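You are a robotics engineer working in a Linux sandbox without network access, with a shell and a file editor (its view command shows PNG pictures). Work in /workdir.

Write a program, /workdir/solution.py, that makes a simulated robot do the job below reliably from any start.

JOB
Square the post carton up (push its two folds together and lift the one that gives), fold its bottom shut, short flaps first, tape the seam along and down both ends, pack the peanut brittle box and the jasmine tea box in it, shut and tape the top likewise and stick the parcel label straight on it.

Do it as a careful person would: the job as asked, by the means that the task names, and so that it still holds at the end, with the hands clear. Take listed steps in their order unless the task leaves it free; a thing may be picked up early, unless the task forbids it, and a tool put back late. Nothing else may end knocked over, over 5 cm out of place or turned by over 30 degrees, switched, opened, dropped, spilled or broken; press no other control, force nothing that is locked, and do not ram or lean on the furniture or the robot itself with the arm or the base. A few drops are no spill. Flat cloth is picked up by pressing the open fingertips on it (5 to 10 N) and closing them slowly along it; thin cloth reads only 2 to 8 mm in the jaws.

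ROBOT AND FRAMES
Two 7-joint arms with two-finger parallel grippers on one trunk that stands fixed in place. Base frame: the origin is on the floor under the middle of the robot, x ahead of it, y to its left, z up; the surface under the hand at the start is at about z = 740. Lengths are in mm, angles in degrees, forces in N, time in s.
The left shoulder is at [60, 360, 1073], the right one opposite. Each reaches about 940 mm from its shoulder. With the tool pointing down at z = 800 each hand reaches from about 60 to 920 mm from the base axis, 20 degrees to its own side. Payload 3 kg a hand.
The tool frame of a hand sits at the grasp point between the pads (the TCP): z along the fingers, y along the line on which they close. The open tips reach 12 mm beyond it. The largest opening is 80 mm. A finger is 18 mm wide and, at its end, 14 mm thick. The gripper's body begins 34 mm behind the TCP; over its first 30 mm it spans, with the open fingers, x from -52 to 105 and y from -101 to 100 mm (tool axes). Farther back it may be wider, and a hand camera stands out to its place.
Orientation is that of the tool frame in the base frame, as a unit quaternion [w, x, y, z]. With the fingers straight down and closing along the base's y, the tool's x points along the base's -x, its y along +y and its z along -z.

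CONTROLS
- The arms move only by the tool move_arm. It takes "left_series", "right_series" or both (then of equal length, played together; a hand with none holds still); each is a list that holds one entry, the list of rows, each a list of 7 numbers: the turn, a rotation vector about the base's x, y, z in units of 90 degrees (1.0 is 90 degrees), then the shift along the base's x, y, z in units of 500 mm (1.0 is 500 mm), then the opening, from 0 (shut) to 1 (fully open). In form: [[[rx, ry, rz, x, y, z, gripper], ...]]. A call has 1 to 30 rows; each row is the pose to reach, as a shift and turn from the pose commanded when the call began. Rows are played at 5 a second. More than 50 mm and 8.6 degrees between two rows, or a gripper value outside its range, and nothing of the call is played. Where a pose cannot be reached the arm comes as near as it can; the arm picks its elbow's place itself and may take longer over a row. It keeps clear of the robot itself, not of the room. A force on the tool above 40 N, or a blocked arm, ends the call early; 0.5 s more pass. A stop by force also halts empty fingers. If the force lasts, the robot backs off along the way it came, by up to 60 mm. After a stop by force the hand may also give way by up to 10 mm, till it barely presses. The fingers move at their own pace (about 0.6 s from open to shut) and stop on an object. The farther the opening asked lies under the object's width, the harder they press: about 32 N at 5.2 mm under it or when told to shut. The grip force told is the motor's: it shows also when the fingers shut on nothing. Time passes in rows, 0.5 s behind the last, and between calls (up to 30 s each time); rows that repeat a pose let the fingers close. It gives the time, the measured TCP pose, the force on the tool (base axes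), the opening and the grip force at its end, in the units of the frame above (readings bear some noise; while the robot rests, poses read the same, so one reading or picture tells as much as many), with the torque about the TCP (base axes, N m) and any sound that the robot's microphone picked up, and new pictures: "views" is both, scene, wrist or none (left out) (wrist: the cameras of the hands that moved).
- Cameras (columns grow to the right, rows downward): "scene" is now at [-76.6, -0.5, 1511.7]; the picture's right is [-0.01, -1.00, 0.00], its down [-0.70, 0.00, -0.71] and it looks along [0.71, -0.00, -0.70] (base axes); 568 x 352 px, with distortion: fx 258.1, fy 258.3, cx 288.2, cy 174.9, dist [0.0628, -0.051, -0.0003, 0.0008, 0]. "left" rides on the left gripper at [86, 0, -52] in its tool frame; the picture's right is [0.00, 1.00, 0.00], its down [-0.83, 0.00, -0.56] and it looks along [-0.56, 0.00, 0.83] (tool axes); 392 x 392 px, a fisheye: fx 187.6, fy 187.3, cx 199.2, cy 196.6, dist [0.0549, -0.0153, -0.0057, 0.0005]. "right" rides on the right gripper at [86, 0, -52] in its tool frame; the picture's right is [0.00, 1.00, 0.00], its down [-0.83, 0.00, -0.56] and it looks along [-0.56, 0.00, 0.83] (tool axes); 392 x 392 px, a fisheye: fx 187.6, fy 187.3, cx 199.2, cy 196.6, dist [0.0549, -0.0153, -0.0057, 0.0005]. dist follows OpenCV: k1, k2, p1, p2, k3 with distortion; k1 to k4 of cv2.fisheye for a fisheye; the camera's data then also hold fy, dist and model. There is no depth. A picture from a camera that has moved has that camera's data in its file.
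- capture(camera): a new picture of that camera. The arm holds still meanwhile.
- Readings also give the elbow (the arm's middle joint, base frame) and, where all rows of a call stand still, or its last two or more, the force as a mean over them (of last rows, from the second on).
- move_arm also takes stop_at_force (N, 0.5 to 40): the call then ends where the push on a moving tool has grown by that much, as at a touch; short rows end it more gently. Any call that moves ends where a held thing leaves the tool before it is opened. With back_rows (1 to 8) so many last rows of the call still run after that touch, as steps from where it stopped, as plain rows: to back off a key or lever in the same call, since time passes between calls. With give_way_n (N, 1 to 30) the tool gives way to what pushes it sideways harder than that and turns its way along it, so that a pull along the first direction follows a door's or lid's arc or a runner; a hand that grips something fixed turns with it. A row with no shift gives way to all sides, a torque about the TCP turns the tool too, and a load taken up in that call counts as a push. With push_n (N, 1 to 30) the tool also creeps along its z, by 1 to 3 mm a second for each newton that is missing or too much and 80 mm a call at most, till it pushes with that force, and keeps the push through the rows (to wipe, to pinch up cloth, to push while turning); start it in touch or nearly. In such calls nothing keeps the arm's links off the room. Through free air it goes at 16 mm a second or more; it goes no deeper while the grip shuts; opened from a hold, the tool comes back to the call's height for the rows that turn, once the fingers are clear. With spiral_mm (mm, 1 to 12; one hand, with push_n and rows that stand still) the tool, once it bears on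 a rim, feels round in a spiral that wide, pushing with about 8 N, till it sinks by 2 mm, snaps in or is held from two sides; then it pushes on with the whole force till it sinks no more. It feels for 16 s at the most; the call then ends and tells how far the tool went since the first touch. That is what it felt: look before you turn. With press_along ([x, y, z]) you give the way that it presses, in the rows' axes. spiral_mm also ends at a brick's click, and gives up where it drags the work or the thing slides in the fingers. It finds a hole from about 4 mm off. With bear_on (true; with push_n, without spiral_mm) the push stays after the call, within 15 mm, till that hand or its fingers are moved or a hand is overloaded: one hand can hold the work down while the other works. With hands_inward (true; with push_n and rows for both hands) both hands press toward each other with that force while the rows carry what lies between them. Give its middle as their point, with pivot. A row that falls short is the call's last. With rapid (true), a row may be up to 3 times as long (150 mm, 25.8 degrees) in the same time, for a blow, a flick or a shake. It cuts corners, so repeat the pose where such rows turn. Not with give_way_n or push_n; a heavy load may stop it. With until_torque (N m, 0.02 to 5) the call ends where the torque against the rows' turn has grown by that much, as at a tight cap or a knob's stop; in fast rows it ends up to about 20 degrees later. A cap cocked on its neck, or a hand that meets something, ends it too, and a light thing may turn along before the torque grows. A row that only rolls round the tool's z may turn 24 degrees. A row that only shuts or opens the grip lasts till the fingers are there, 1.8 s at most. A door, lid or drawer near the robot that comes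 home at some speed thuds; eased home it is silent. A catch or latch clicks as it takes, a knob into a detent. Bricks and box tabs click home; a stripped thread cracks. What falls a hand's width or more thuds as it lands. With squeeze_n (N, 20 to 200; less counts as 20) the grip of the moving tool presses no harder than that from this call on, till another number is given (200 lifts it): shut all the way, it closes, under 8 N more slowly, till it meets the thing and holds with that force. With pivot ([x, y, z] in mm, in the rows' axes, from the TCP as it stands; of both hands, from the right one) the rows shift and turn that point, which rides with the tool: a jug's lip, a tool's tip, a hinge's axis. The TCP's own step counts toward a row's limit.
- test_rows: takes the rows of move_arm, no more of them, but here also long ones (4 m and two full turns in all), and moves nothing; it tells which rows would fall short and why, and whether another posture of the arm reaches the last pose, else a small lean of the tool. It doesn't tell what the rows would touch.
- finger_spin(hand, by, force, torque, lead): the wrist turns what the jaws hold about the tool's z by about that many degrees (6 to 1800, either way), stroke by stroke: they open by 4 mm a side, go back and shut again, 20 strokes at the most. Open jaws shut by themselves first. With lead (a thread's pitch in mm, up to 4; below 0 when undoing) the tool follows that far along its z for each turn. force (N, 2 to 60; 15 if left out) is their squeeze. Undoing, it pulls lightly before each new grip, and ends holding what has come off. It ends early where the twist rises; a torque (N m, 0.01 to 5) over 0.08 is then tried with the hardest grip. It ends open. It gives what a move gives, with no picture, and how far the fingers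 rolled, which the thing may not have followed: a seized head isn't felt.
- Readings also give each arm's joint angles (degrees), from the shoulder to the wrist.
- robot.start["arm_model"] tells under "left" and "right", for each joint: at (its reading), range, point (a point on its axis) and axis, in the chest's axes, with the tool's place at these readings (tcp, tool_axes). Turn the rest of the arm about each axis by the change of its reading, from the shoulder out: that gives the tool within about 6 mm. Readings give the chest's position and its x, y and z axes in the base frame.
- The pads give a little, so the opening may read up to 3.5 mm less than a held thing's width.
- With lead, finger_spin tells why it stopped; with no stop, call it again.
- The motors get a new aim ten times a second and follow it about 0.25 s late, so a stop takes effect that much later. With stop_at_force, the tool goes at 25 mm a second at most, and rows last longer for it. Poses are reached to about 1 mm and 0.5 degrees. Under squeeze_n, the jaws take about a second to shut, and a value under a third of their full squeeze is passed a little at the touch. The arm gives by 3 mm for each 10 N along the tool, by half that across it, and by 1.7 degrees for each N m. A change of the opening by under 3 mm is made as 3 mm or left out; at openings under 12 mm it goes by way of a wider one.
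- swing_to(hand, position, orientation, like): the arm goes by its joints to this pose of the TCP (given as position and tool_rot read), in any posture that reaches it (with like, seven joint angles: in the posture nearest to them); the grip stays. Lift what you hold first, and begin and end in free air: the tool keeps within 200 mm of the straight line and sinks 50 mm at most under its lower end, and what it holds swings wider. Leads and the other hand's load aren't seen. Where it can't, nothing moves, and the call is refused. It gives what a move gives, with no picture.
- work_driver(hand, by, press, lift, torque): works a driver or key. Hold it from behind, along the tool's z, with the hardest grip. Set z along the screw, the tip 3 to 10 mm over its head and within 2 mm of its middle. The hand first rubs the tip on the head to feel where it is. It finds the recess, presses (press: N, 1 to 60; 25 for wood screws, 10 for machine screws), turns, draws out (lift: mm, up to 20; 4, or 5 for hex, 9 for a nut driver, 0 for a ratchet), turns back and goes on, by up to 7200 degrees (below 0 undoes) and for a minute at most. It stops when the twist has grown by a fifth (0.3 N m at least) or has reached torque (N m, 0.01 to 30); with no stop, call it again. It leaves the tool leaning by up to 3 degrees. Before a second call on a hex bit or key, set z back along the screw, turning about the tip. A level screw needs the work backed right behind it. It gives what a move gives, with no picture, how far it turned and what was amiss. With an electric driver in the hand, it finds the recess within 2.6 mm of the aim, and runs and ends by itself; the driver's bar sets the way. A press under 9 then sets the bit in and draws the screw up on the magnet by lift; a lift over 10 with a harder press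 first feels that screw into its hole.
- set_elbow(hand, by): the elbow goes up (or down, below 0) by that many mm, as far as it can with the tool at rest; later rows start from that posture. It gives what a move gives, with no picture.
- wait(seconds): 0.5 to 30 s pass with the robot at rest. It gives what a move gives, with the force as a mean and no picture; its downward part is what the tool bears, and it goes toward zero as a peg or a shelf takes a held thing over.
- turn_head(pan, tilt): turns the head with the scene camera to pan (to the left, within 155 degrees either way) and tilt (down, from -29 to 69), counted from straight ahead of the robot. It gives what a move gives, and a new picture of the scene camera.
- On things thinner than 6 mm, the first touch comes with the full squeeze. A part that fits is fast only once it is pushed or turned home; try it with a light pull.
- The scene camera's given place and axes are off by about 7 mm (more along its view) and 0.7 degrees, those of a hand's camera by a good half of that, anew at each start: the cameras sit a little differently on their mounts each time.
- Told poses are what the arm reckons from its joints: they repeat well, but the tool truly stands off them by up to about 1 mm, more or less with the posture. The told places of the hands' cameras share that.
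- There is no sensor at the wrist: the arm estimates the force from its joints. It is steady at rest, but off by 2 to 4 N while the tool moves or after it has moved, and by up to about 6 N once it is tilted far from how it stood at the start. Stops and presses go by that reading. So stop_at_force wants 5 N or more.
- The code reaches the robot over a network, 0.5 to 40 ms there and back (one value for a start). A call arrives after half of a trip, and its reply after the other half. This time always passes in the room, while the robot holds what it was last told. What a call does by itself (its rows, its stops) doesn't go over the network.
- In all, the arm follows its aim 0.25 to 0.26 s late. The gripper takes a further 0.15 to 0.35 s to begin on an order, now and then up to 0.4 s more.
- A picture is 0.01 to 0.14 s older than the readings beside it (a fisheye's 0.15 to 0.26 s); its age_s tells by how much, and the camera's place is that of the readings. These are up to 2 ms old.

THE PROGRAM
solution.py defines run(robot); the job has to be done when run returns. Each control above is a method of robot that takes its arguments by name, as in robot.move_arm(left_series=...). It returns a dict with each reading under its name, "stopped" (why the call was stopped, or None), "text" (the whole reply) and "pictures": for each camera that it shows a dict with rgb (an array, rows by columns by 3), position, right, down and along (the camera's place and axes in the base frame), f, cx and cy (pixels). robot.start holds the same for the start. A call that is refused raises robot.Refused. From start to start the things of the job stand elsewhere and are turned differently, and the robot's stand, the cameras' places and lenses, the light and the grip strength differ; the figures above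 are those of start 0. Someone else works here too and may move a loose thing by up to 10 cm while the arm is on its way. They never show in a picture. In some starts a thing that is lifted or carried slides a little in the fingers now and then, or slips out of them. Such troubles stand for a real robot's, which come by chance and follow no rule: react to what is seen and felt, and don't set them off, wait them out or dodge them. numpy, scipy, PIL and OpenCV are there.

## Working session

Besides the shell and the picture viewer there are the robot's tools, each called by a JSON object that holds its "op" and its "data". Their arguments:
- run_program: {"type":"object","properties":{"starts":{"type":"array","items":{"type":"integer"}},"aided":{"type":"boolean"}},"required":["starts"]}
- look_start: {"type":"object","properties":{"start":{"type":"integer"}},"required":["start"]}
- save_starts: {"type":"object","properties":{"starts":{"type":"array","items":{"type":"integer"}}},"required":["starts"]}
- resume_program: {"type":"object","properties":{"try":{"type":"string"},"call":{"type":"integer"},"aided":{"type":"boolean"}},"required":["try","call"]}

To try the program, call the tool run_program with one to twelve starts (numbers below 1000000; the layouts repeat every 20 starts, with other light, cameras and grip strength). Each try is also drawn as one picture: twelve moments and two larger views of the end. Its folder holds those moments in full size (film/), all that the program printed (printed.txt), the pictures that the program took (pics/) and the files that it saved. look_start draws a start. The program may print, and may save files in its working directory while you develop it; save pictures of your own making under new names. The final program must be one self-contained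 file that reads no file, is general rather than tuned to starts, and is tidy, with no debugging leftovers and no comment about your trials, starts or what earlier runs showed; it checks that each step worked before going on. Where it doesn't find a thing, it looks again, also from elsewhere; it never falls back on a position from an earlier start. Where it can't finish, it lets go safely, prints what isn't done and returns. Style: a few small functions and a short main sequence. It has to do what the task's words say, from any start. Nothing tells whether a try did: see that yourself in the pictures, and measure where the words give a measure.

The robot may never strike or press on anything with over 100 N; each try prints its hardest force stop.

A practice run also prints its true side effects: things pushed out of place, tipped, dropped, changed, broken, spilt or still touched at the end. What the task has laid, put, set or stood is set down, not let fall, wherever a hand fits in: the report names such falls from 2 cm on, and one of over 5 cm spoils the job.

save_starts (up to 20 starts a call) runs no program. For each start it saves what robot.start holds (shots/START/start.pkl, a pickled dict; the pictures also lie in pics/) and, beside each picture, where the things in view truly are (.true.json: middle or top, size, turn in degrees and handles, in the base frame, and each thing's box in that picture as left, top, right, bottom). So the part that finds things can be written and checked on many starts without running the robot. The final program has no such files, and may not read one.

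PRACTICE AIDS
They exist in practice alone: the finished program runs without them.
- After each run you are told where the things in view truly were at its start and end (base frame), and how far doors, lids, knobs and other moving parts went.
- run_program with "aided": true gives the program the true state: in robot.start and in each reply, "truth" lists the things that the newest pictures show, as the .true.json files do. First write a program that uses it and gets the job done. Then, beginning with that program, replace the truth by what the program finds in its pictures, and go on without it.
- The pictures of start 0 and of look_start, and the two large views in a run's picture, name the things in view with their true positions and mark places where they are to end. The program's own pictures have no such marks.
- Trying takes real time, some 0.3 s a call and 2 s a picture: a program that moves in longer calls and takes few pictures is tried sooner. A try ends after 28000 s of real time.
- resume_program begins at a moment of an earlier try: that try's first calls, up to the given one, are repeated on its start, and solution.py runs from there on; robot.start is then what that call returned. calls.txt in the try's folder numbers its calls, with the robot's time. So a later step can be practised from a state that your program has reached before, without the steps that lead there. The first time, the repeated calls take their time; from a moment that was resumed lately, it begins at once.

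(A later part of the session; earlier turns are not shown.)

```bash
cd /workdir; cat src/d_steps.py
```

```text
# ---------------------------------------------------------------- moving about

DOWN = tool(-Z, Y)
CLEAR = 1090.0                      # at this height a hand is clear of everything on the table
PARKED = {"left": (vec(380, 330, 1120), DOWN, None), "right": (vec(380, -560, 1120), DOWN, None)}
POSTURE = {                         # joint angles that keep each task away from the joints' ends
    "left parked": [0, -43, 0, 150, 0, 73, 0], "right parked": [-30, -32, 0, 142, 0, 69, -30],
    "pinch": [80, 45, -10, 105, -115, 70, 68], "fold": [19, 42, 16, 96, 108, 61, -144],
    "hold seam": [89, 44, -39, 85, -21, 37, 78], "hold side": [43, 44, 0, 81, 59, 35, -91],
    "gun": [-14, 37, 6, 79, 82, 96, 61], "above": [-15, 0, 15, 118, 22, 66, 78],
    "left clamp": [16, 25, 16, 119, 113, 66, -150], "right clamp": [-8, 22, -21, 124, 70, 111, -151],
    "pinch side": [75, 25, -10, 121, -106, 74, -30],
    "left spread": [52, 33, -11, 89, 42, 43, -73], "right spread": [35, 4, -38, 127, 40, 57, -117],
    "stick label": [48, 36, 3, 100, -61, 32, 11], "pinch label": [45, 25, -5, 115, -100, 45, 45], "pack": [79, 50, -52, 76, 69, 62, 103],
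}


def park(arms, hand):
    arms.rise(hand, CLEAR)
    arms.swing(hand, PARKED[hand], POSTURE[hand + " parked"])


def leaning(along, angle):
    """Fingers down and closing along the carton; the hand leans to the right, which raises its camera."""
    return turn(along, angle) @ tool(-Z, along)


def from_side(along, side, pitch):
    """Pointing across the carton from its left (side 1) or right (-1), pitched down, the camera below."""
    return tool(-Z * sin(pitch) - np.cross(Z, along) * side * cos(pitch), along * side)


# ---------------------------------------------------------------- squaring up

def slide(arms, start, goal):
    """Drags the flat carton under two fingertips. A place is (middle, yaw)."""
    def hands(place, height):
        ahead, left = heading(place[1])
        return {hand: (place[0] + left * side * 130 + Z * (TABLE + height), tool(-Z, ahead), 0)
                for hand, side in zip(HANDS, (1, -1))}
    arms.go(**hands(start, 120))
    arms.go(step=20, **hands(start, 32))
    arms.go(step=4, hold=2, **hands(start, 19))
    arms.go(step=8, swivel=2, hold=2, **hands(goal, 19))
    arms.go(step=20, **hands(goal, 120))


def square_up(arms, middle, yaw):
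    """Pushes the folds together, lifts the right one and bends the walls past square so that they stay up."""
    ahead, left = heading(yaw)
    upright = tool(-Z, ahead)
    by_left = middle + left * 200 + Z * (TABLE + 14), upright, 0
    by_right = middle - left * 201 + Z * (TABLE + 15), upright, 0
    arms.go(left=shifted(by_left, Z * 90), right=shifted(by_right, Z * 90))
    arms.go(left=shifted(by_left, Z * 10), right=shifted(by_right, Z * 10), step=20)
    arms.go(left=by_left, right=by_right, step=4, hold=1)
    arms.touch("right", shifted(by_right, left * 40), 7)
    arms.go(left=shifted(by_left, -left * 12), right=shifted(arms.pose["right"], left * 12 + Z * 12), step=3, hold=2)

    def heel(angle):        # the left fold moves right as the walls rise, which makes room for the left hand
        return middle + left * (191 - min(80, WIDTH * (1 - cos(angle)))) + Z * (TABLE + BOARD)

    def crest(angle):       # the right fold
        return heel(angle) - left * (LENGTH + WIDTH * cos(angle) + BOARD * sin(angle)) + Z * WIDTH * sin(angle)

    def stop(angle, press=0):           # beside the left fold
        lean = np.interp(angle, [42, 72], [0, 28])
        point = heel(angle) - left * (lean / 3 * cos(angle) - BOARD * sin(angle) + press) + Z * (lean / 3 * sin(angle) - 0.5)
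        return put((-9, 0, TIP), turn(ahead, -lean) @ upright, point)

    def anchor(angle, press=0):         # on the foot of the left wall
        wall, outward = Z * sin(angle) - left * cos(angle), Z * cos(angle) + left * sin(angle)
        point = heel(angle) + wall * 12 + outward * (BOARD - press)
        return put((-9, 0, TIP), turn(ahead, -np.interp(angle, [40, 70], [0, 30])) @ upright, point)

    def lifter(angle, press=0):
        return put((9, 0, TIP), upright, crest(angle) + left * press - Z * 3)

    def fork(angle, press=0, away=0):   # the open fingers stand astride the right fold
        away += max(0, 14 * (np.tan(np.radians(max(0, angle - 90))) - np.tan(np.radians(12))))
        point = crest(angle) + left * (70 / cos(12) - away) + Z * (BOARD - press)
        return put((0, 35, TIP), tool(left * sin(12) - Z * cos(12), left), point, 70)

    def squeeze(angle):
        return np.interp(angle, [8, 20, 40], [12, 3, 2])

    def weight(angle):
        return np.interp(angle, [16, 30, 60, 72, 100, 115], [0, -2, -2, 4, 4, 0])

    angles = [6, 8, 10, 13, 16, 20, 25, 30, 35, 40, 45, 50, 55, 58]
    arms.go(left=[stop(a, squeeze(a)) for a in angles], right=[lifter(a, squeeze(a)) for a in angles], step=7, hold=1)
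    angles = np.linspace(52, 16, 8)
    arms.go(left=[stop(a) for a in angles], right=[lifter(a) for a in angles])
    arms.go(right=[lifter(16, -8), shifted(lifter(16, -8), Z * 90), shifted(fork(16, 0, 10), Z * 90), shifted(fork(16, 0, 10), Z * 30)])
    arms.go(right=[fork(16, 0, 10), fork(16)], step=6)
    arms.go(left=[shifted(stop(16), left * 2 + Z * 12), anchor(17, -3), anchor(17, 1)], step=6, hold=1)
    angles = np.r_[np.linspace(20, 55, 9), np.linspace(59, 73, 5)]
    arms.go(left=[anchor(a, 1.5) for a in angles], right=[fork(a, weight(a)) for a in angles], step=6, hold=1)
    angles = np.linspace(76, 93, 6)
    arms.go(left=[shifted(anchor(73, 1.5), left * 85 * (cos(73) - cos(a))) for a in angles],
            right=[fork(a, weight(a)) for a in angles], step=5, hold=1)
    p, r, _ = arms.pose["left"]
    arms.go(left=[(p + left * 10 + Z * 40, r, 0), (p + left * 30 + Z * 130, upright, 0), (p + left * 150 + Z * 250, upright, 0)], step=30)
    for _ in range(2):
        arms.go(right=[fork(a, weight(a)) for a in np.linspace(96, 133, 10)], step=7, hold=10)
        arms.go(right=[fork(a, np.interp(a, [100, 130], [-2, 0])) for a in np.linspace(130, 92, 8)], hold=1)
    arms.go(right=[fork(a, np.interp(a, [84, 90], [-8, -4])) for a in np.linspace(90, 75, 6)] + [fork(75, -60, 10)], hold=1, step=10)


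def stand_up(arms, eyes, middle, goal):
    """Takes the lying carton by its upper flap and stands it bottom up at the goal (middle, yaw)."""
    floor, yaw, skew = eyes.lying(middle)
    ahead, left = heading(yaw)
    edge = floor - left * WIDTH * cos(skew) - ahead * (DEPTH / 2 + FLAP) + Z * (TABLE + 5.5 + WIDTH * sin(skew))
    hold = tool(turn(Z, -15) @ ahead, Z)
    pinch = edge + ahead * 10, hold, 40
    park(arms, "right")
    arms.swing("left", shifted(pinch, -hold[:, 2] * 60 + Y * 60 + Z * 80), POSTURE["pinch"])
    arms.go(left=[shifted(pinch, -hold[:, 2] * 45), pinch], step=15)
    arms.grip("left", 0)
    if not 1.5 < arms.width("left") < 7:
        raise Failed("the flap is not in the fingers")
    along, across = heading(goal[1])
    quarter = goal[1] + 90 - yaw
    rim = goal[0] + across * SIDE - along * WIDTH / 2 * cos(skew) + Z * (TABLE + 2 * FLAP + DEPTH - 10)

    def tipped(point, angle, swung):
        return point, turn(Z, swung) @ turn(left, angle) @ hold, 0

    p = pinch[0]
    arms.go(left=[tipped(p + Z * 40, 0, 0), tipped(p + Z * 150 + left * 30, 25, 0), tipped(p + Z * 210 + left * 60, 60, 20),
                  tipped(rim + Z * 90, 90, quarter)])
    arms.go(left=tipped(rim + Z * 12, 90, quarter), step=20)
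    arms.touch("left", tipped(rim - Z * 12, 90, quarter), 5)
    arms.grip("left", 32)
    park(arms, "left")


# ---------------------------------------------------------------- folding an end shut

def crease_short(arms, box, end):
    """Rolls a short flap (end 1: far, -1: near) over under a fingertip on its edge."""
    rotation = leaning(box.along, 20)

    def on_edge(angle, lift=0):
        point = box.at(end * (END - FLAP * sin(angle)), 10, FLAP * cos(angle) + 1.5 * sin(angle) - SHORT_DROP + lift)
        return put((-9, -end * 47, TIP), rotation, point, 80)

    arms.go(right=on_edge(0, 50))
    arms.go(right=on_edge(0, 9), step=20)
    felt = arms.touch("right", on_edge(0, -10)) - 12
    arms.go(right=[on_edge(a, felt * cos(a)) for a in np.linspace(0, 93, 16)], hold=2)
    arms.go(right=[on_edge(a, felt * cos(a)) for a in np.linspace(93, 40, 6)] + [on_edge(37, 60)], hold=1)


def overbend_short(arms, box, end):
    """Presses a creased short flap into the carton, so that it springs back less."""
    rotation = tool(-Z * cos(10) - box.along * end * sin(10), box.along)

    def on_face(angle, lift=0):
        radius, spot = (43, 54) if angle < 80 else (29, 40)
        point = box.at(end * (END - radius * sin(angle) + 1.75 * cos(angle)), 0,
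                       radius * cos(angle) + 1.75 * sin(angle) - SHORT_DROP + lift)
        return put((0, -end * spot, TIP), rotation, point, 80)

    arms.go(right=on_face(48, 100))
    arms.go(right=on_face(48, 6), step=20)
    arms.go(right=[on_face(a) for a in np.linspace(48, 126, 14)], hold=5)
    arms.go(right=[on_face(a) for a in np.linspace(126, 60, 10)], hold=1)
    arms.go(right=on_face(60, 110))


def fold_left_flap(arms, eyes, box):
    """The long flaps jam on raised short ones, so the right hand keeps those down until the left flap traps them."""
    def on_shorts(lift):
        return put((-9, 0, TIP), leaning(box.along, 20), box.at(0, 4, lift - SHORT_DROP), 80)

    def on_edge(angle, lift=0, away=0):
        point = box.at(-92, SIDE - FLAP * sin(angle) + away, FLAP * cos(angle) + 1.75 * sin(angle) + lift)
        return put((9, 47, TIP - 10), from_side(box.along, 1, np.interp(angle, [45, 85], [0, 25])), point, 80)

    start = box.flaps[0]
    arms.swing("left", on_edge(start, 70, 90), POSTURE["fold"])
    box = eyes.standing(box)
    arms.go(right=on_shorts(130))
    arms.go(right=on_shorts(42), step=15)
    arms.go(right=on_shorts(1), step=5, hold=2)
    arms.go(left=[on_edge(start, 30), on_edge(start, 10)], step=20)
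    felt = arms.touch("left", on_edge(start, -10)) - 12.5
    arms.go(left=[on_edge(a, np.interp(a, [15, 35], [felt, 0])) for a in np.arange(start, 44, 3)], hold=2)
    arms.go(right=[on_shorts(30), on_shorts(160)], step=12)
    arms.go(left=[on_edge(a) for a in np.linspace(45, 91, 12)], hold=2)
    arms.go(left=[on_edge(a) for a in np.linspace(90, 30, 9)] + [on_edge(30, 40, 40), on_edge(30, 120, 160)])


def fold_right_flap(arms, box):
    def on_edge(angle, lift=0):
        point = box.at(0, FLAP * sin(angle) - SIDE, FLAP * cos(angle) + 1.75 * sin(angle) + lift)
        return put((np.interp(angle, [60, 90], [0, -3]), 0, TIP), leaning(box.along, 20), point, 80)

    start = box.flaps[1]
    arms.go(right=on_edge(start, 50))
    arms.go(right=on_edge(start, 12), step=15)
    felt = arms.touch("right", on_edge(start, -8)) - 11
    arms.go(right=[on_edge(a, np.interp(a, [15, 35, 80, 90], [felt, -1, 0, 2])) for a in np.arange(start, 91, 4)], hold=2)
    arms.go(right=[on_edge(a) for a in np.linspace(90, 30, 9)] + [on_edge(30, 80)])


def hold_seam(arms, eyes, box):
    """The left hand presses both long flaps shut at the near end."""
    def astride(lift, opening):
        return put((9, 0, TIP), tool(box.along * sin(50) - Z * cos(50), box.across), box.at(-85, 0, 1.75 + lift), opening)

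    arms.swing("left", shifted(astride(130, 76), -box.along * 60), POSTURE["hold seam"])
    box = eyes.standing(box)
    arms.go(left=astride(80, 76))
    arms.go(left=astride(55, 76), step=15)
    arms.go(left=[astride(*a) for a in ((40, 70), (30, 56), (20, 46), (10, 40), (2, 40), (-5, 40))], step=4, hold=2)
    arms.bear_down("left", 22)
    return box


def shut(arms, eyes, box):
    for fold in crease_short, overbend_short:
        for end in -1, 1:
            box = eyes.standing(box)
            fold(arms, box, end)
    fold_left_flap(arms, eyes, box)
    box = eyes.standing(box)
    fold_right_flap(arms, box)
    return eyes.standing(hold_seam(arms, eyes, box))


# ---------------------------------------------------------------- taping

GRIP, ROLLER = vec(-42, -17, 0), vec(141.5, -50.5, 0)   # in the gun's frame: x to its head, z up as it lies


def take_gun(arms, eyes):
    arms.rise("right", CLEAR)
    centre, yaw = eyes.gun()
    grasp = centre + turn(Z, yaw) @ GRIP, turn(Z, yaw) @ DOWN, 50
    arms.go(right=[(grasp[0] * vec(1, 1, 0) + Z * 1000, *grasp[1:]), shifted(grasp, Z * 60)])
    arms.go(right=grasp, step=15)
    arms.grip("right", 0)
    arms.rise("right", 880, step=25)
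    if not 18 < arms.width("right") < 26:
        raise Failed("the gun is not in the fingers")
    return grasp


def put_gun_back(arms, grasp):
    grasp = opened(grasp, 0)
    arms.go(right=(grasp[0] * vec(1, 1, 0) + Z * 1000, *grasp[1:]), step=25, swivel=5)
    arms.go(right=shifted(grasp, Z * 12), step=20)
    arms.move(right=shifted(grasp, -Z * 3), step=3, stop_at_force=6)
    arms.grip("right", 50)
    arms.rise("right", CLEAR)


def gun_at(box, x, z, slope):
    """The right hand's pose with the roller's axis at that place and the gun pointing at that slope."""
    head = -box.along * cos(slope) + Z * sin(slope)
    gun = np.column_stack([head, np.cross(-box.across, head), -box.across])
    return box.at(x, 0, z) + gun @ (GRIP - ROLLER), gun @ DOWN, 0


def hold_side(arms, box):
    """The left hand leaves the seam to the gun and bears on the flap beside it."""
    def beside(lift):
        return put((9, 0, TIP), from_side(box.along, 1, 45), box.at(10, 60, 1.75 + lift), 80)

    held = arms.pose["left"]
    arms.go(left=[shifted(held, Z * 20 - box.along * 20), shifted(held, Z * 90 - box.along * 60 + box.across * 140)], step=20)
    arms.swing("left", shifted(beside(70), box.across * 90), POSTURE["hold side"])
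    arms.go(left=beside(10), step=20)
    arms.go(left=beside(-5), step=2, hold=1)
    arms.bear_down("left", 24)


def tape(arms, eyes, box):
    """Up the far wall, along the seam, down the near wall, and cut. The gun gives sideways, so the roller's path
    lies inside the carton's outline, except round the near corner, where it would jam."""
    grasp = take_gun(arms, eyes)
    arms.go(right=shifted(gun_at(box, 100, -52, -100), -box.across * 160), step=25, swivel=6)
    arms.go(right=[shifted(gun_at(box, 138, -52, -100), -box.across * 130), gun_at(box, 138, -52, -100)], step=20)
    arms.go(right=gun_at(box, 115, -52, -100), step=3, hold=3)
    arms.go(right=[gun_at(box, 115, -4, -100), gun_at(box, 114, 5, -101), gun_at(box, 109, 10, -104), gun_at(box, 100, 10.5, -109),
                   gun_at(box, 70, 9, -118)], step=4, swivel=2, hold=1)
    hold_side(arms, box)
    arms.go(right=[gun_at(box, 0, 6, -130), gun_at(box, -95, 5, -137), gun_at(box, -108, 8, -139)], step=5, swivel=2, hold=1)
    arms.go(right=[gun_at(box, -113 - 14 * sin(a), 12 * cos(a) + 1, -140 - a / 13) for a in np.linspace(15, 90, 6)]
            + [gun_at(box, -128, -8, -147), gun_at(box, -117, -9, -147)], step=3, hold=2)
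    arms.go(right=gun_at(box, -117, -58, -147), step=3, hold=1)
    note(arms, "near wall")
    arms.go(right=[gun_at(box, -121, -58, -138), gun_at(box, -123, -58, -127)], swivel=1.5, hold=1)
    note(arms, "cut")
    arms.go(right=shifted(arms.pose["right"], -box.along * 30), step=4)
    arms.go(right=[shifted(gun_at(box, -150, -30, -115), -box.across * 140)], step=20, swivel=5)
    put_gun_back(arms, grasp)
    arms.go(left=shifted(arms.pose["left"], Z * 60 + box.across * 40), step=20)


# ---------------------------------------------------------------- turning over

def both(poses):
    """Turns a list of poses of both hands into a list for each hand."""
    return {hand: [pose[hand] for pose in poses] for hand in HANDS}


def roll_onto_end(arms, eyes, box, goal):
    """Clamps the long walls between the hands and rolls the carton onto its far end. Returns its left flap's edge."""
    def hands(point, yaw, roll=0, gap=-7.0):
        along, across = heading(yaw)
        return {hand: put((0, 0, TIP), turn(across, roll) @ from_side(along, side, 0),
                          point + across * side * (WIDTH / 2 + BOARD + gap), 60) for hand, side in zip(HANDS, (1, -1))}

    arms.rise("left", box.hinge + 100)
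    box = eyes.standing(box)
    start, (along, across) = box.at(-60, 0, -25), heading(goal[1])
    end = goal[0] + along * 57 + Z * (TABLE + LENGTH / 2 + BOARD + 60)
    for hand, pose in hands(start + Z * 150, box.yaw, gap=50).items():
        arms.swing(hand, pose, POSTURE[hand + " clamp"])
    arms.go(step=25, **hands(start, box.yaw, gap=14))
    arms.go(step=3, hold=1, **hands(start, box.yaw))
    note(arms, "clamp")

    def rolled(roll):
        point = (start + (end - start) * roll / 90) * vec(1, 1, 0) + Z * (TABLE + 173.5 * sin(roll) + 152 * cos(roll) + 18)
        return hands(point, box.yaw + (goal[1] - box.yaw) * roll / 90, roll)

    arms.go(step=12, swivel=4, **both([rolled(a) for a in range(0, 91, 10)]))
    note(arms, "rolled")
    arms.go(step=3, hold=1, **hands(end, goal[1], 90))
    arms.go(step=4, **hands(end, goal[1], 90, 14))
    note(arms, "down")
    arms.go(**both([hands(end + Z * 20, goal[1], 90, 40), hands(end + Z * 170, goal[1], 90, 70)]))
    for hand in HANDS:
        park(arms, hand)
    return end - along * 152 - Z * 60 + across * SIDE


def tip_upright(arms, edge, goal):
    """Takes the carton from its end by the left flap and stands it on its bottom."""
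    along, across = heading(goal[1])
    hold = tool(along, -across)
    pinch = edge + along * 10, hold, 40
    arms.swing("left", shifted(pinch, Z * 120 - along * 50), POSTURE["pinch side"])
    arms.go(left=[shifted(pinch, -along * 40), pinch], step=15)
    arms.grip("left", 0)
    note(arms, "pinched")
    if not 1.5 < arms.width("left") < 7:
        raise Failed("the flap is not in the fingers")
    rim = goal[0] + across * SIDE + Z * (TABLE + 1.75 + DEPTH + FLAP - 10)

    def tipped(angle, clear):
        point = (pinch[0] + (rim - pinch[0]) * angle / 90) * vec(1, 1, 0)
        return point + Z * (TABLE + 168 * sin(angle) + 113.5 * cos(angle) + clear), turn(across, angle) @ hold, 0

    arms.go(left=[tipped(a, 30) for a in range(0, 91, 15)], step=25, swivel=6)
    note(arms, "hanging")
    arms.go(left=tipped(90, 10), step=20)
    arms.touch("left", tipped(90, -12), 5)
    note(arms, "down")
    arms.grip("left", 32)
    arms.rise("left", CLEAR)
    return Carton(*goal, TABLE + 1.75 + DEPTH)


# ---------------------------------------------------------------- packing

def on_long_flaps(box, angles, radius, face, pitch, lift=0, away=0):
    """Both hands on the inner (face 1) or outer (-1) faces of the long flaps, which are folded in by these angles."""
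    poses = {}
    for hand, side, angle in zip(HANDS, (1, -1), angles):
        room = 17 * np.tan(np.radians(max(0, 90 - pitch + angle))) if face > 0 else 0
        gap = face * (BOARD / 2 + room + away)
        point = box.at(0, side * (SIDE - radius * sin(angle) - gap * cos(angle)), radius * cos(angle) - gap * sin(angle) + lift)
        poses[hand] = put((9 * face, 0, TIP), from_side(box.along, side, pitch), point, 80)
    return poses


def spread_flaps(arms, eyes, box):
    """Bends the long flaps outward, so that a hand fits into the carton."""
    box = eyes.standing(box)
    start = vec(*box.flaps[:2])
    for hand, pose in on_long_flaps(box, (-30, -30), 58, 1, 62, lift=150).items():
        arms.swing(hand, pose, POSTURE[hand + " spread"])
    arms.go(step=20, **both([on_long_flaps(box, start, 58, 1, 62, lift, 8) for lift in (60, 0)]))
    note(arms, "inside")
    arms.go(step=6, hold=4, **both([on_long_flaps(box, start + (-64 - start) * t, 58, 1, 62) for t in np.linspace(0, 1, 12)]))
    note(arms, "spread")
    arms.go(step=10, **both([on_long_flaps(box, (a, a), 58, 1, 62) for a in (-55, -45, -35, -25)]))
    arms.go(**on_long_flaps(box, (-25, -25), 58, 1, 62, 120))
    park(arms, "left")
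    box = eyes.standing(box)
    park(arms, "right")
    return box


def raise_flaps(arms, eyes, box):
    """Pushes the spread flaps back upright."""
    box = eyes.standing(box)
    start = vec(*box.flaps[:2])
    for hand, pose in on_long_flaps(box, start, 62, -1, 35, 130, 40).items():
        arms.swing(hand, pose, POSTURE[hand + " clamp"])
    arms.go(step=20, **on_long_flaps(box, start, 62, -1, 35, 0, 20))
    arms.go(step=6, hold=4, **both([on_long_flaps(box, start + (3.5 - start) * t, 62, -1, 35) for t in np.linspace(0, 1, 8)]))
    note(arms, "raised")
    arms.go(**both([on_long_flaps(box, (0, 0), 62, -1, 35, 0, 40), on_long_flaps(box, (0, 0), 62, -1, 35, 160, 80)]))
    for hand in HANDS:
        park(arms, hand)


def overhand(hand, pose):
    """A plain posture, elbow up, for a pose with the fingers more or less down."""
    x, y, _ = pose[0]
    shoulder = np.degrees(np.arctan2((360 if hand == "left" else -360) - y, x - 60))
    closing = np.degrees(np.arctan2(pose[1][1, 1], pose[1][0, 1]))
    return [shoulder, 15, 0, 110, 0, 60, (shoulder + closing - 90 + 209) % 360 - 209]


def room(pose, others):
    """How near the lowest points of the hand come to the other things."""
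    points = [(x, y, -34) for x in (-20, 20) for y in range(-100, 101, 10)]
    points += [(x, side * (pose[2] / 2 + y), z) for x in (-9, 9) for side in (-1, 1) for y, z in ((14, 12), (19, -2), (32, -20))]
    points += [(x, y, -40) for x in (-52, 95) for y in (-16, 0, 16)] + [(44 * cos(a), 44 * sin(a), -105) for a in range(0, 360, 30)]
    return min(other.gap(pose[0] + np.array(points) @ pose[1].T) for other in others)


def grasp_for(goods, lean=28, aside=14, depth=3, tilt=0):
    """The left hand leans, so that its camera will clear the carton's rim."""
    closing = heading((goods.yaw + 125) % 180 - 35)[0]
    lengthwise = np.cross(Z, closing)
    return (goods.middle + lengthwise * aside + Z * (TABLE + goods.size[2] - depth),
            turn(lengthwise, tilt) @ leaning(closing, lean), goods.size[1] + 18)


def way_out(goods, others, front):
    """The shortest free shift that gives the hand room round a box."""
    for distance in range(20, 200, 10):
        shifts = [heading(angle)[0] * distance for angle in range(0, 360, 15)]
        shifts = [shift for shift in shifts if (goods.outline() + shift)[:, 0].min() > front + 10 and all(
            other.gap(goods.outline() + shift * t) > min(10, other.gap(goods.outline()))
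            for other in others for t in np.linspace(0.1, 1, 10))]
        rooms = [room(shifted(grasp_for(goods), shift), others) for shift in shifts]
        if shifts and max(rooms) > 16:
            return shifts[np.argmax(rooms)]
    raise Failed("there is no room for the hand round a box")


def take_goods(arms, goods, grasp):
    arms.swing("left", shifted(grasp, Z * 170), overhand("left", grasp))
    arms.go(left=shifted(grasp, Z * 30), step=25)
    arms.go(left=grasp, step=5, stop_at_force=10)
    arms.go(left=opened(grasp, 0), hold=4, squeeze_n=20)
    if abs(arms.width("left") + 3 - goods.size[1]) > 5:
        raise Failed("the box is not in the fingers")


def shift_goods(arms, goods, others, front):
    """Moves a hemmed-in box aside by its top edges; so shallow a grasp keeps the hand above its neighbours."""
    shift = way_out(goods, others, front)
    grasps = [grasp_for(goods, 0, aside * goods.size[0], -5, tilt) for aside in (0, -0.15, 0.15, -0.3, 0.3) for tilt in (0, -5, 5)]
    grasp = max(grasps, key=lambda g: min(6, *(room(shifted(g, shift * t), others) for t in (0, 0.5, 1))))
    print(shift, room(grasp, others), grasp)
    take_goods(arms, goods, grasp)
    arms.go(left=[opened(shifted(grasp, step), 0) for step in (Z * 3, Z * 3 + shift, shift)], step=10, hold=1)
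    arms.grip("left", grasp[2])
    arms.rise("left", 950)


def pack(arms, eyes, box, name, floor, others):
    """Sets a box into the carton at that height."""
    goods = eyes.goods(name)
    if room(grasp_for(goods), others) < 6:
        shift_goods(arms, goods, others, 480)
        goods = eyes.goods(name)
    take_goods(arms, goods, grasp_for(goods))
    arms.picture("left")
    arms.rise("left", 1000, step=25)
    place = box.at(0, -14, 0) * vec(1, 1, 0) + Z * (floor + goods.size[2] - 3), leaning(-box.along, 28), 0
    arms.swing("left", shifted(place, Z * (980 - place[0][2])), POSTURE["pack"])
    arms.picture("left")
    arms.go(left=shifted(place, Z * 10), step=12)
    arms.touch("left", shifted(place, -Z * 10), 5)
    arms.go(left=opened(arms.pose["left"], goods.size[1] + 14), hold=2, squeeze_n=200)
    arms.rise("left", 980, step=20)
    arms.picture("left")
    print(TRUTH[name])
    return floor + goods.size[2]


# ---------------------------------------------------------------- labelling

def pitched(ahead):
    """Closing vertically, and pitched to keep the hand's body off the table."""
    return tool(ahead - Z, Z)


def take_label(arms, eyes):
    """Pinches the end that overhangs the feeder and peels the label off."""
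    label = eyes.label()
    ahead = heading(label.yaw)[0]
    pinch = put((0, 0, TIP), pitched(ahead), label.middle - ahead * 39 + Z * (TABLE + label.size[2] + 8), 44)
    arms.swing("left", shifted(pinch, Z * 110 - ahead * 50), POSTURE["pinch label"])
    arms.go(left=shifted(pinch, -ahead * 35), step=20)
    arms.go(left=pinch, step=6, hold=1)
    arms.grip("left", 0)
    lnote(arms, "pinched")
    arms.go(left=opened(shifted(pinch, Z * 70 - ahead * 18), 0), step=4)
    arms.rise("left", 1000, step=15)
    lnote(arms, "up")


def stick_label(arms, eyes, box):
    """Sets the label's free end on the parcel, lays the rest down after it and draws the finger out from under it."""
    def laid(angle, lift=0):
        return box.at(49 - 84 * cos(angle) - 19, 28, 1.75 + 84 * sin(angle) + 19.5 + lift), pitched(box.along), 0

    arms.swing("left", laid(56, 50), POSTURE["stick label"])
    lnote(arms, "over")
    arms.go(left=laid(56), step=8, hold=1)
    lnote(arms, "first")
    arms.go(left=[laid(a) for a in np.linspace(52, 28, 7)], hold=1)
    lnote(arms, "half")
    arms.go(left=[laid(a) for a in np.linspace(24, 0, 7)], hold=2)
    lnote(arms, "laid")
    arms.go(left=opened(shifted(laid(0), (box.along + Z) * 4.5), 12), hold=2)
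    lnote(arms, "open")
    for k in range(3):
        arms.go(left=shifted(arms.pose["left"], -box.along * 12), step=2, hold=1)
        lnote(arms, "back")
    arms.rise("left", 980)
    lnote(arms, "up")


def smooth_label(arms, box):
    def on_top(x, lift, opening):
        return put((9, 0, TIP), tool(box.along * sin(35) - Z * cos(35), box.across), box.at(x, 28, 1.75 + lift), opening)

    arms.swing("left", on_top(0, 110, 6), POSTURE["hold seam"])
    for opening in 6, 44:
        for end in -66, 50:
            arms.go(left=on_top(0, 6, opening), step=15, hold=2)
            arms.go(left=on_top(0, -2.5, opening), step=2, hold=1)
            lnote(arms, "press")
            arms.go(left=on_top(end, -2.5, opening), step=6, hold=1)
            arms.go(left=on_top(end, 30, opening), step=15)
    arms.rise("left", 980)
    lnote(arms, "done")
```

```bash
cd /workdir; cat src/x_truth.py src/z_dev.py; cat dev/cam.py; cat dev/mont.py; cat dev/lay.py
```

```text
np.set_printoptions(precision=1, suppress=True, linewidth=160)
import json as _json
def note(arms,tag):
    s=arms.state; arms.picture('scene'); g=fresh().get('post carton inside',{}); print(' ',tag,g.get('top'),g.get('yaw'),'#%d'%NC[0],'FL',arms.force('left'),'FR',arms.force('right'),'MR',s['right_moment'],'w',s['right_grip_width'],*[v for k,v in s.items() if 'sound' in k])
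NC=[0]; TRUTH={}; LOG=[]
class Spy:
    def __init__(s,r):
        s.r=r; s.start=r.start; s.Refused=r.Refused
        for t in r.start.get('truth') or []: TRUTH[t['name']]=t
    def __getattr__(s,n):
        def f(**k):
            NC[0]+=1; r=getattr(s.r,n)(**k)
            for t in r.get('truth') or []: TRUTH[t['name']]=dict(t,call=NC[0])
            if 'left_joint angles' in r: open('joints.txt','a').write('%d %s L %s %s R %s %s\n'%(NC[0],n,[int(x) for x in r['left_joint angles']],[int(x) for x in r['left_elbow']],[int(x) for x in r['right_joint angles']],[int(x) for x in r['right_elbow']]))
            return r
        return f
def fresh(): return {n:t for n,t in TRUTH.items() if t.get('call',0)>=NC[0]-1}
def true_box(T,hinge):
    F=vec(1,1,0); P=lambda n: vec(*T['post carton '+n]['centre'])*F
    w=[T[n]['now'] if 'back' not in n else 180-T[n]['now'] for n in('post carton left wall','post carton right wall','post carton back wall') if n in T]
    w=w[0] if w else 89.3
    if 'post carton inside' not in T:
        T=dict(T); e='bottom' if hinge>900 else 'top'; W=[T[n] for n in('post carton','post carton back wall') if n in T]
        a,b=P('front %s flap'%e),P('back %s flap'%e); d=unit(a-b)
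        c=vec(*T['post carton']['centre'])*F-d*76.75 if 'post carton' in T else P('back wall')+d*76.75 if W else None
        if c is None: c=a-d*(76.75-38*sin(T['post carton front %s flap'%e]['now']))
        T['post carton inside']=dict(top=c,yaw=T['post carton']['yaw'] if 'post carton' in T else np.degrees(np.arctan2(d[0],-d[1]))); T.pop('post carton',None)
    g=T['post carton inside']; ax,lt=heading(g['yaw']); c=vec(*g['top'])*F
    if 'post carton' in T: c=vec(*T['post carton']['centre'])*F; sg=np.sign((vec(*g['top'])-c)@lt); c=c+turn(Z,sg*w)@ax*75+lt*sg*1.75
    yaw=(g['yaw']+90)%180-90; e='bottom' if hinge>900 else 'top'; ax,lt=heading(yaw); fl=[None]*4
    for n,t in T.items():
        if n.endswith(e+' flap'):
            d=vec(*t['centre'])*F-c; k=(0 if d@lt>0 else 1) if ('front' in n or 'back' in n) else (3 if d@ax>0 else 2); fl[k]=t['now']
    return Carton(c,yaw,hinge,w,tuple(fl))
class TrueEyes:
    def __init__(s,arms): s.arms=arms
    def snap(s,hand='right'):
        s.arms.picture('scene'); s.arms.picture(hand); return fresh()
    def above(s,middle,yaw,top):
        ax,lt=heading(yaw); s.arms.rise('right',top+40)
        P=(middle-lt*70+Z*(top+140),leaning(ax,20),80)
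        if Rotation.from_matrix(P[1]@s.arms.pose['right'][1].T).magnitude()>.5: s.arms.swing('right',P,POSTURE['above'])
        s.arms.go(right=P,hold=2)
    def flat(s):
        g=TRUTH['post carton']; yaw=g['yaw']+90; return vec(*g['centre'][:2],0)-heading(yaw)[1]*75,yaw
    def lying(s,m):
        s.above(m,0,900); T=s.snap(); g=TRUTH['post carton']
        w=[T[n]['now'] if 'back' not in n else 180-T[n]['now'] for n in('post carton left wall','post carton right wall','post carton back wall') if n in T][0]
        print('lying #%d'%NC[0],g['centre'],g['yaw']+90,w); return vec(*g['centre'][:2],0),g['yaw']+90,w
    def standing(s,box):
        s.above(box.middle,box.yaw,box.hinge+75); T=s.snap(); b=true_box(T,box.hinge)
        b=b._replace(flaps=tuple(o if f is None else f for f,o in zip(b.flaps,box.flaps)))
        print('box #%d'%NC[0],b.middle[:2],b.yaw,round(b.skew,1),b.flaps); return b
    def gun(s):
        s.arms.picture('scene'); g=TRUTH.get('red tape gun',dict(centre=[652,-635.5,769],yaw=10)); return vec(*g['centre']),g['yaw']
    def goods(s,name):
        s.arms.picture('scene'); s.arms.picture('left'); g=TRUTH[name]; print(g['centre'],g['yaw']); return Thing(vec(*g['centre'][:2],0),g['yaw'],g['size'])
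    def label(s):
        s.arms.picture('scene'); g=TRUTH['parcel label']; return Thing(vec(*g['centre'][:2],0),g['yaw']+90,(114,76,75))
def lnote(arms,tag):
    arms.picture('left'); arms.picture('right'); g=fresh().get('parcel label',{}); print(' ',tag,'#%d'%NC[0],arms.pose['left'][0],[g.get(k) for k in('centre','yaw','tilt','foot_top_z','size')],'FL',arms.force('left'),arms.force('right'),arms.width('left'))
def run(robot):
    arms=Arms(Spy(robot)); eyes=TrueEyes(arms)
    m,yaw=eyes.flat(); spot=vec(615,-305,0); work=vec(610,-245,0),4.
    for h in HANDS: park(arms,h)
    arms.picture('scene')
    slide(arms,(m,yaw),(spot,0.)); square_up(arms,spot,0.); stand_up(arms,eyes,spot,work)
    box=shut(arms,eyes,Carton(*work,917.)); tape(arms,eyes,box)
    work=vec(605,-215,0),0.
    edge=roll_onto_end(arms,eyes,box,work)
    box=tip_upright(arms,edge,work); park(arms,'left')
    box=spread_flaps(arms,eyes,box); print('PACK',NC[0])
    floor=TABLE+3.5
    others=[Thing(vec(731,30,0),0,(142,120,76)),Thing(box.middle,box.yaw,(227,232,175))]
    floor=pack(arms,eyes,box,'peanut brittle box',floor,others+[eyes.goods('jasmine tea box')])
    floor=pack(arms,eyes,box,'jasmine tea box',floor,others)
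    park(arms,'left'); raise_flaps(arms,eyes,box); print('SHUT',NC[0])
    box=shut(arms,eyes,box); print('TAPE',NC[0]); tape(arms,eyes,box)
    park(arms,'left'); box=eyes.standing(box); print('LABEL',NC[0])
    arms.swing('right',(box.at(60,-260,130),leaning(box.along,45),80),POSTURE['above'])
    take_label(arms,eyes); stick_label(arms,eyes,box); smooth_label(arms,box); park(arms,'left'); eyes.standing(box)
import numpy as np, cv2, json
def load(path):
    path=path.replace('.png',''); d=json.load(open(path+'.json')); d={k:(np.array(v) if isinstance(v,list) else v) for k,v in d.items()}
    d['rgb']=cv2.imread(path+'.png')[...,::-1].copy(); return d
def project(c,P):
    P=np.asarray(P,float)-c['position']; x,y,z=P@c['right'],P@c['down'],P@c['along']; k=c['dist']
    if c['model']=='fisheye':
        r=np.hypot(x,y)+1e-9; t=np.arctan2(r,z); t2=t*t; s=t*(1+t2*(k[0]+t2*(k[1]+t2*(k[2]+t2*k[3]))))/r; u,v=x*s,y*s
    else:
        x,y=x/z,y/z; r2=x*x+y*y; s=1+r2*(k[0]+r2*(k[1]+r2*k[4])); u=x*s+2*k[2]*x*y+k[3]*(r2+2*x*x); v=y*s+k[2]*(r2+2*y*y)+2*k[3]*x*y
    return np.stack([u*c['f']+c['cx'],v*c['fy']+c['cy']],-1)
def ray(c,uv):
    uv=np.asarray(uv,float).reshape(-1,1,2); K=np.array([[c['f'],0,c['cx']],[0,c['fy'],c['cy']],[0,0,1]])
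    n=(cv2.fisheye.undistortPoints(uv,K,np.array(c['dist'],float)) if c['model']=='fisheye' else cv2.undistortPoints(uv,K,np.array(c['dist'],float))).reshape(-1,2)
    d=n[:,:1]*c['right']+n[:,1:]*c['down']+c['along']; return d/np.linalg.norm(d,axis=1,keepdims=True)
def rectify(c,o,a,b,ar,br,res=1.0,grid=0):
    """plane o + a*A + b*B; a -> columns, b -> rows upward"""
    A=np.arange(ar[0],ar[1],res); B=np.arange(br[1],br[0],-res)
    P=o+A[None,:,None]*a+B[:,None,None]*b; uv=project(c,P).astype(np.float32)
    im=cv2.remap(c['rgb'],uv[...,0],uv[...,1],cv2.INTER_CUBIC)
    if grid:
        ov=im.copy()
        for g in range(int(np.ceil(ar[0]/grid))*grid,int(ar[1]),grid):
            x=int(round((g-ar[0])/res)); cv2.line(ov,(x,0),(x,im.shape[0]),(0,255,255),1)
        for g in range(int(np.ceil(br[0]/grid))*grid,int(br[1]),grid):
            y=int(round((br[1]-g)/res)); cv2.line(ov,(0,y),(im.shape[1],y),(0,255,255),1)
        im=cv2.addWeighted(im,.75,ov,.25,0)
        for g in range(int(np.ceil(ar[0]/grid))*grid,int(ar[1]),grid): cv2.putText(im,str(g),(int((g-ar[0])/res),12),0,.35,(255,255,0))
        for g in range(int(np.ceil(br[0]/grid))*grid,int(br[1]),grid): cv2.putText(im,str(g),(0,int((br[1]-g)/res)),0,.35,(255,255,0))
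    return im
def save(p,im): cv2.imwrite(p,np.ascontiguousarray(im[...,::-1]))
def gam(im,g=.6): return (255*(im/255.)**g).astype(np.uint8)
import sys
from PIL import Image
# mont.py out cols scale rot files...
out,cols,sc,rot=sys.argv[1],int(sys.argv[2]),float(sys.argv[3]),int(sys.argv[4]); fs=sys.argv[5:]
ims=[Image.open(f).convert('RGB') for f in fs]
ims=[(i.rotate(rot) if i.width==i.height else i) for i in ims]
ims=[i.resize((int(i.width*sc),int(i.height*sc)),Image.LANCZOS) for i in ims]
w=max(i.width for i in ims);h=max(i.height for i in ims)
M=Image.new('RGB',(w*cols,h*((len(ims)+cols-1)//cols)))
for k,i in enumerate(ims): M.paste(i,((k%cols)*w,(k//cols)*h))
M.save(out)
import json,numpy as np
def layouts():
    out=[]
    for s in range(20):
        T={}
        for c in('scene','left','right'):
            try:
                for t in json.load(open(f'/workdir/shots/{s}/pics/000_{c}.true.json'))['things']: T[t['name']]=t
            except Exception as e: pass
        out.append(T)
    return out
```

```bash
cd /workdir; ls runs | tail -20; ls runs/059_start39/pics | grep png | tr '\n' ' '; grep -E "box #|lying" runs/059_start39/printed.txt
```

```text
049_start39
050_start39
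051_start39
052_start39
053_start39
054_start39
055_start39
056_start39
057_start39
058_start39
059_start39
060_start39
061_start39
062_start39
063_start39
064_start39
065_start39
066_start39
067_start39
068_start39
000_left.png 000_right.png 000_scene.png 006_scene.png 044_scene.png 045_right.png 065_scene.png 066_right.png 074_scene.png 075_right.png 083_scene.png 084_right.png 092_scene.png 093_right.png 104_scene.png 105_right.png 118_scene.png 119_right.png 129_scene.png 130_right.png 136_scene.png 137_right.png 138_scene.png 162_scene.png 164_scene.png 178_scene.png 179_right.png 186_scene.png 188_scene.png 191_scene.png 202_scene.png 204_scene.png 207_scene.png 214_scene.png 215_right.png 220_scene.png 222_scene.png 229_scene.png 230_right.png 233_scene.png 234_left.png 235_scene.png 236_left.png 244_scene.png 245_left.png 251_left.png 254_left.png 260_left.png 261_scene.png 262_left.png 268_left.png 271_left.png 277_left.png 282_scene.png 283_right.png 289_scene.png 297_scene.png 298_right.png lying #33 [617.0, -296.0, 742.0] 0.0 85.7
box #49 [ 593.7 -246.4] 4.0 83.1 (0.0, 0.1, 0.0, -0.0)
box #57 [ 589.6 -245.3] 3.0 87.2 (0.0, -1.5, 47.5, -0.0)
box #65 [ 592.5 -248.3] 3.0 87.3 (-0.0, -1.5, 47.4, 47.3)
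box #73 [ 595.7 -247.3] 2.0 87.4 (-0.0, -1.4, 66.0, 47.2)
box #83 [ 594.7 -247.3] 2.0 87.4 (-0.1, -1.4, 66.0, 65.4)
box #95 [ 592.1 -244.3] 1.0 87.4 (43.9, -1.4, 83.8, 88.6)
box #105 [ 589.6 -244.3] 1.0 89.3 (38.4, 44.6, 87.1, 86.6)
box #112 [ 588.8 -245.3] 1.0 89.9 (90.3, 90.3, 90.0, 90.0)
box #149 [ 588.9 -245.3] 1.0 89.8 (90.3, 90.2, 90.0, 90.0)
box #184 [ 584.7 -215.3] 0.0 89.8 (0.1, 1.0, 0.0, 0.0)
box #199 [ 585.7 -215.3] 0.0 89.8 (-30.2, -30.3, 0.0, 0.0)
box #250 [ 585.7 -214.3] 0.0 89.8 (-30.2, -30.2, 0.0, 0.0)
```

```bash
cd /workdir; P=runs/059_start39/pics; python3 dev/mont.py pics/m.png 4 1.0 0 $P/045_right.png $P/066_right.png $P/075_right.png $P/093_right.png $P/105_right.png $P/119_right.png $P/130_right.png $P/137_right.png $P/179_right.png $P/215_right.png $P/230_right.png $P/006_scene.png; ls $P | grep -v png | head -8; cat $P/066_right.json; ls runs/059_start39; head -c 1500 shots/19/pics/000_right.true.json
```

```text
000_left.json
000_right.json
000_scene.json
006_scene.json
044_scene.json
045_right.json
065_scene.json
066_right.json
{"position": [610.7, -251.2, 1209.7], "right": [0.9976, 0.0688, -0.0044], "down": [0.0677, -0.9668, 0.2464], "along": [0.0127, -0.2461, -0.9692], "f": 187.6, "cx": 199.2, "cy": 196.6, "fy": 187.3, "dist": [0.0549, -0.0153, -0.0057, 0.0005], "model": "fisheye", "age_s": 0.193}calls.txt
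film
film.png
joints.txt
pics
printed.txt
solution.py
{"time_s": 0.0, "things": [{"name": "post carton", "centre": [642.0, -225.0, 742.0], "size": [220.0, 101.0, 4.0], "yaw": -90.0, "tilt": 0, "foot_top_z": [740.0, 743.0]}, {"name": "peanut brittle box", "centre": [614.0, 32.0, 758.0], "size": [110.0, 52.0, 36.0], "yaw": -96.0, "tilt": 0, "foot_top_z": [740.0, 776.0], "box": [325, 200, 370, 231]}, {"name": "post carton inside", "top": [597.0, -225.0, 818.0], "size": [208.0, 138.0], "yaw": -90.0}, {"name": "jasmine tea box", "centre": [525.0, 179.0, 760.0], "size": [80.0, 50.0, 40.0], "yaw": 162.0, "tilt": 0, "foot_top_z": [740.0, 780.0], "box": [378, 164, 410, 205]}, {"name": "parcel label", "centre": [717.0, 30.0, 815.0], "size": [76.0, 114.0, 0.0], "yaw": -90.0, "tilt": 0, "foot_top_z": [814.0, 816.0], "box": [321, 242, 361, 274]}, {"name": "post carton back bottom flap", "centre": [553.0, -375.0, 751.0], "handles": [[524.0, -410.0, 751.0]], "moves": "turns", "axis": [0.0, -1.0, 0.0], "pivot": [591.0, -375.0, 751.0], "now": 0.0, "shut_open": [90.0, 0.0], "box": [118, 174, 238, 210]}, {"name": "label feeder", "centre": [743.0, 30.0, 777.0], "size": [120.0, 118.0, 75.0], "yaw": -90.0, "tilt": 0, "foot_top_z": [740.0, 815.0], "box": [299, 230, 362, 283]}, {"name": "post carton front bottom flap", "centre": [553.0, -225.0, 742.0], "handles": [[523.0, -189.0, 742.0]], "moves": "turns", "axis": [0.0, 1.0, 0.0], "pivot": [591.0, -225.0, 742.0], "now": 0.0, "shut_open": [90.0, 0.0], "box": [200, 172, 309, 207]}, {"name": "post carton 
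```

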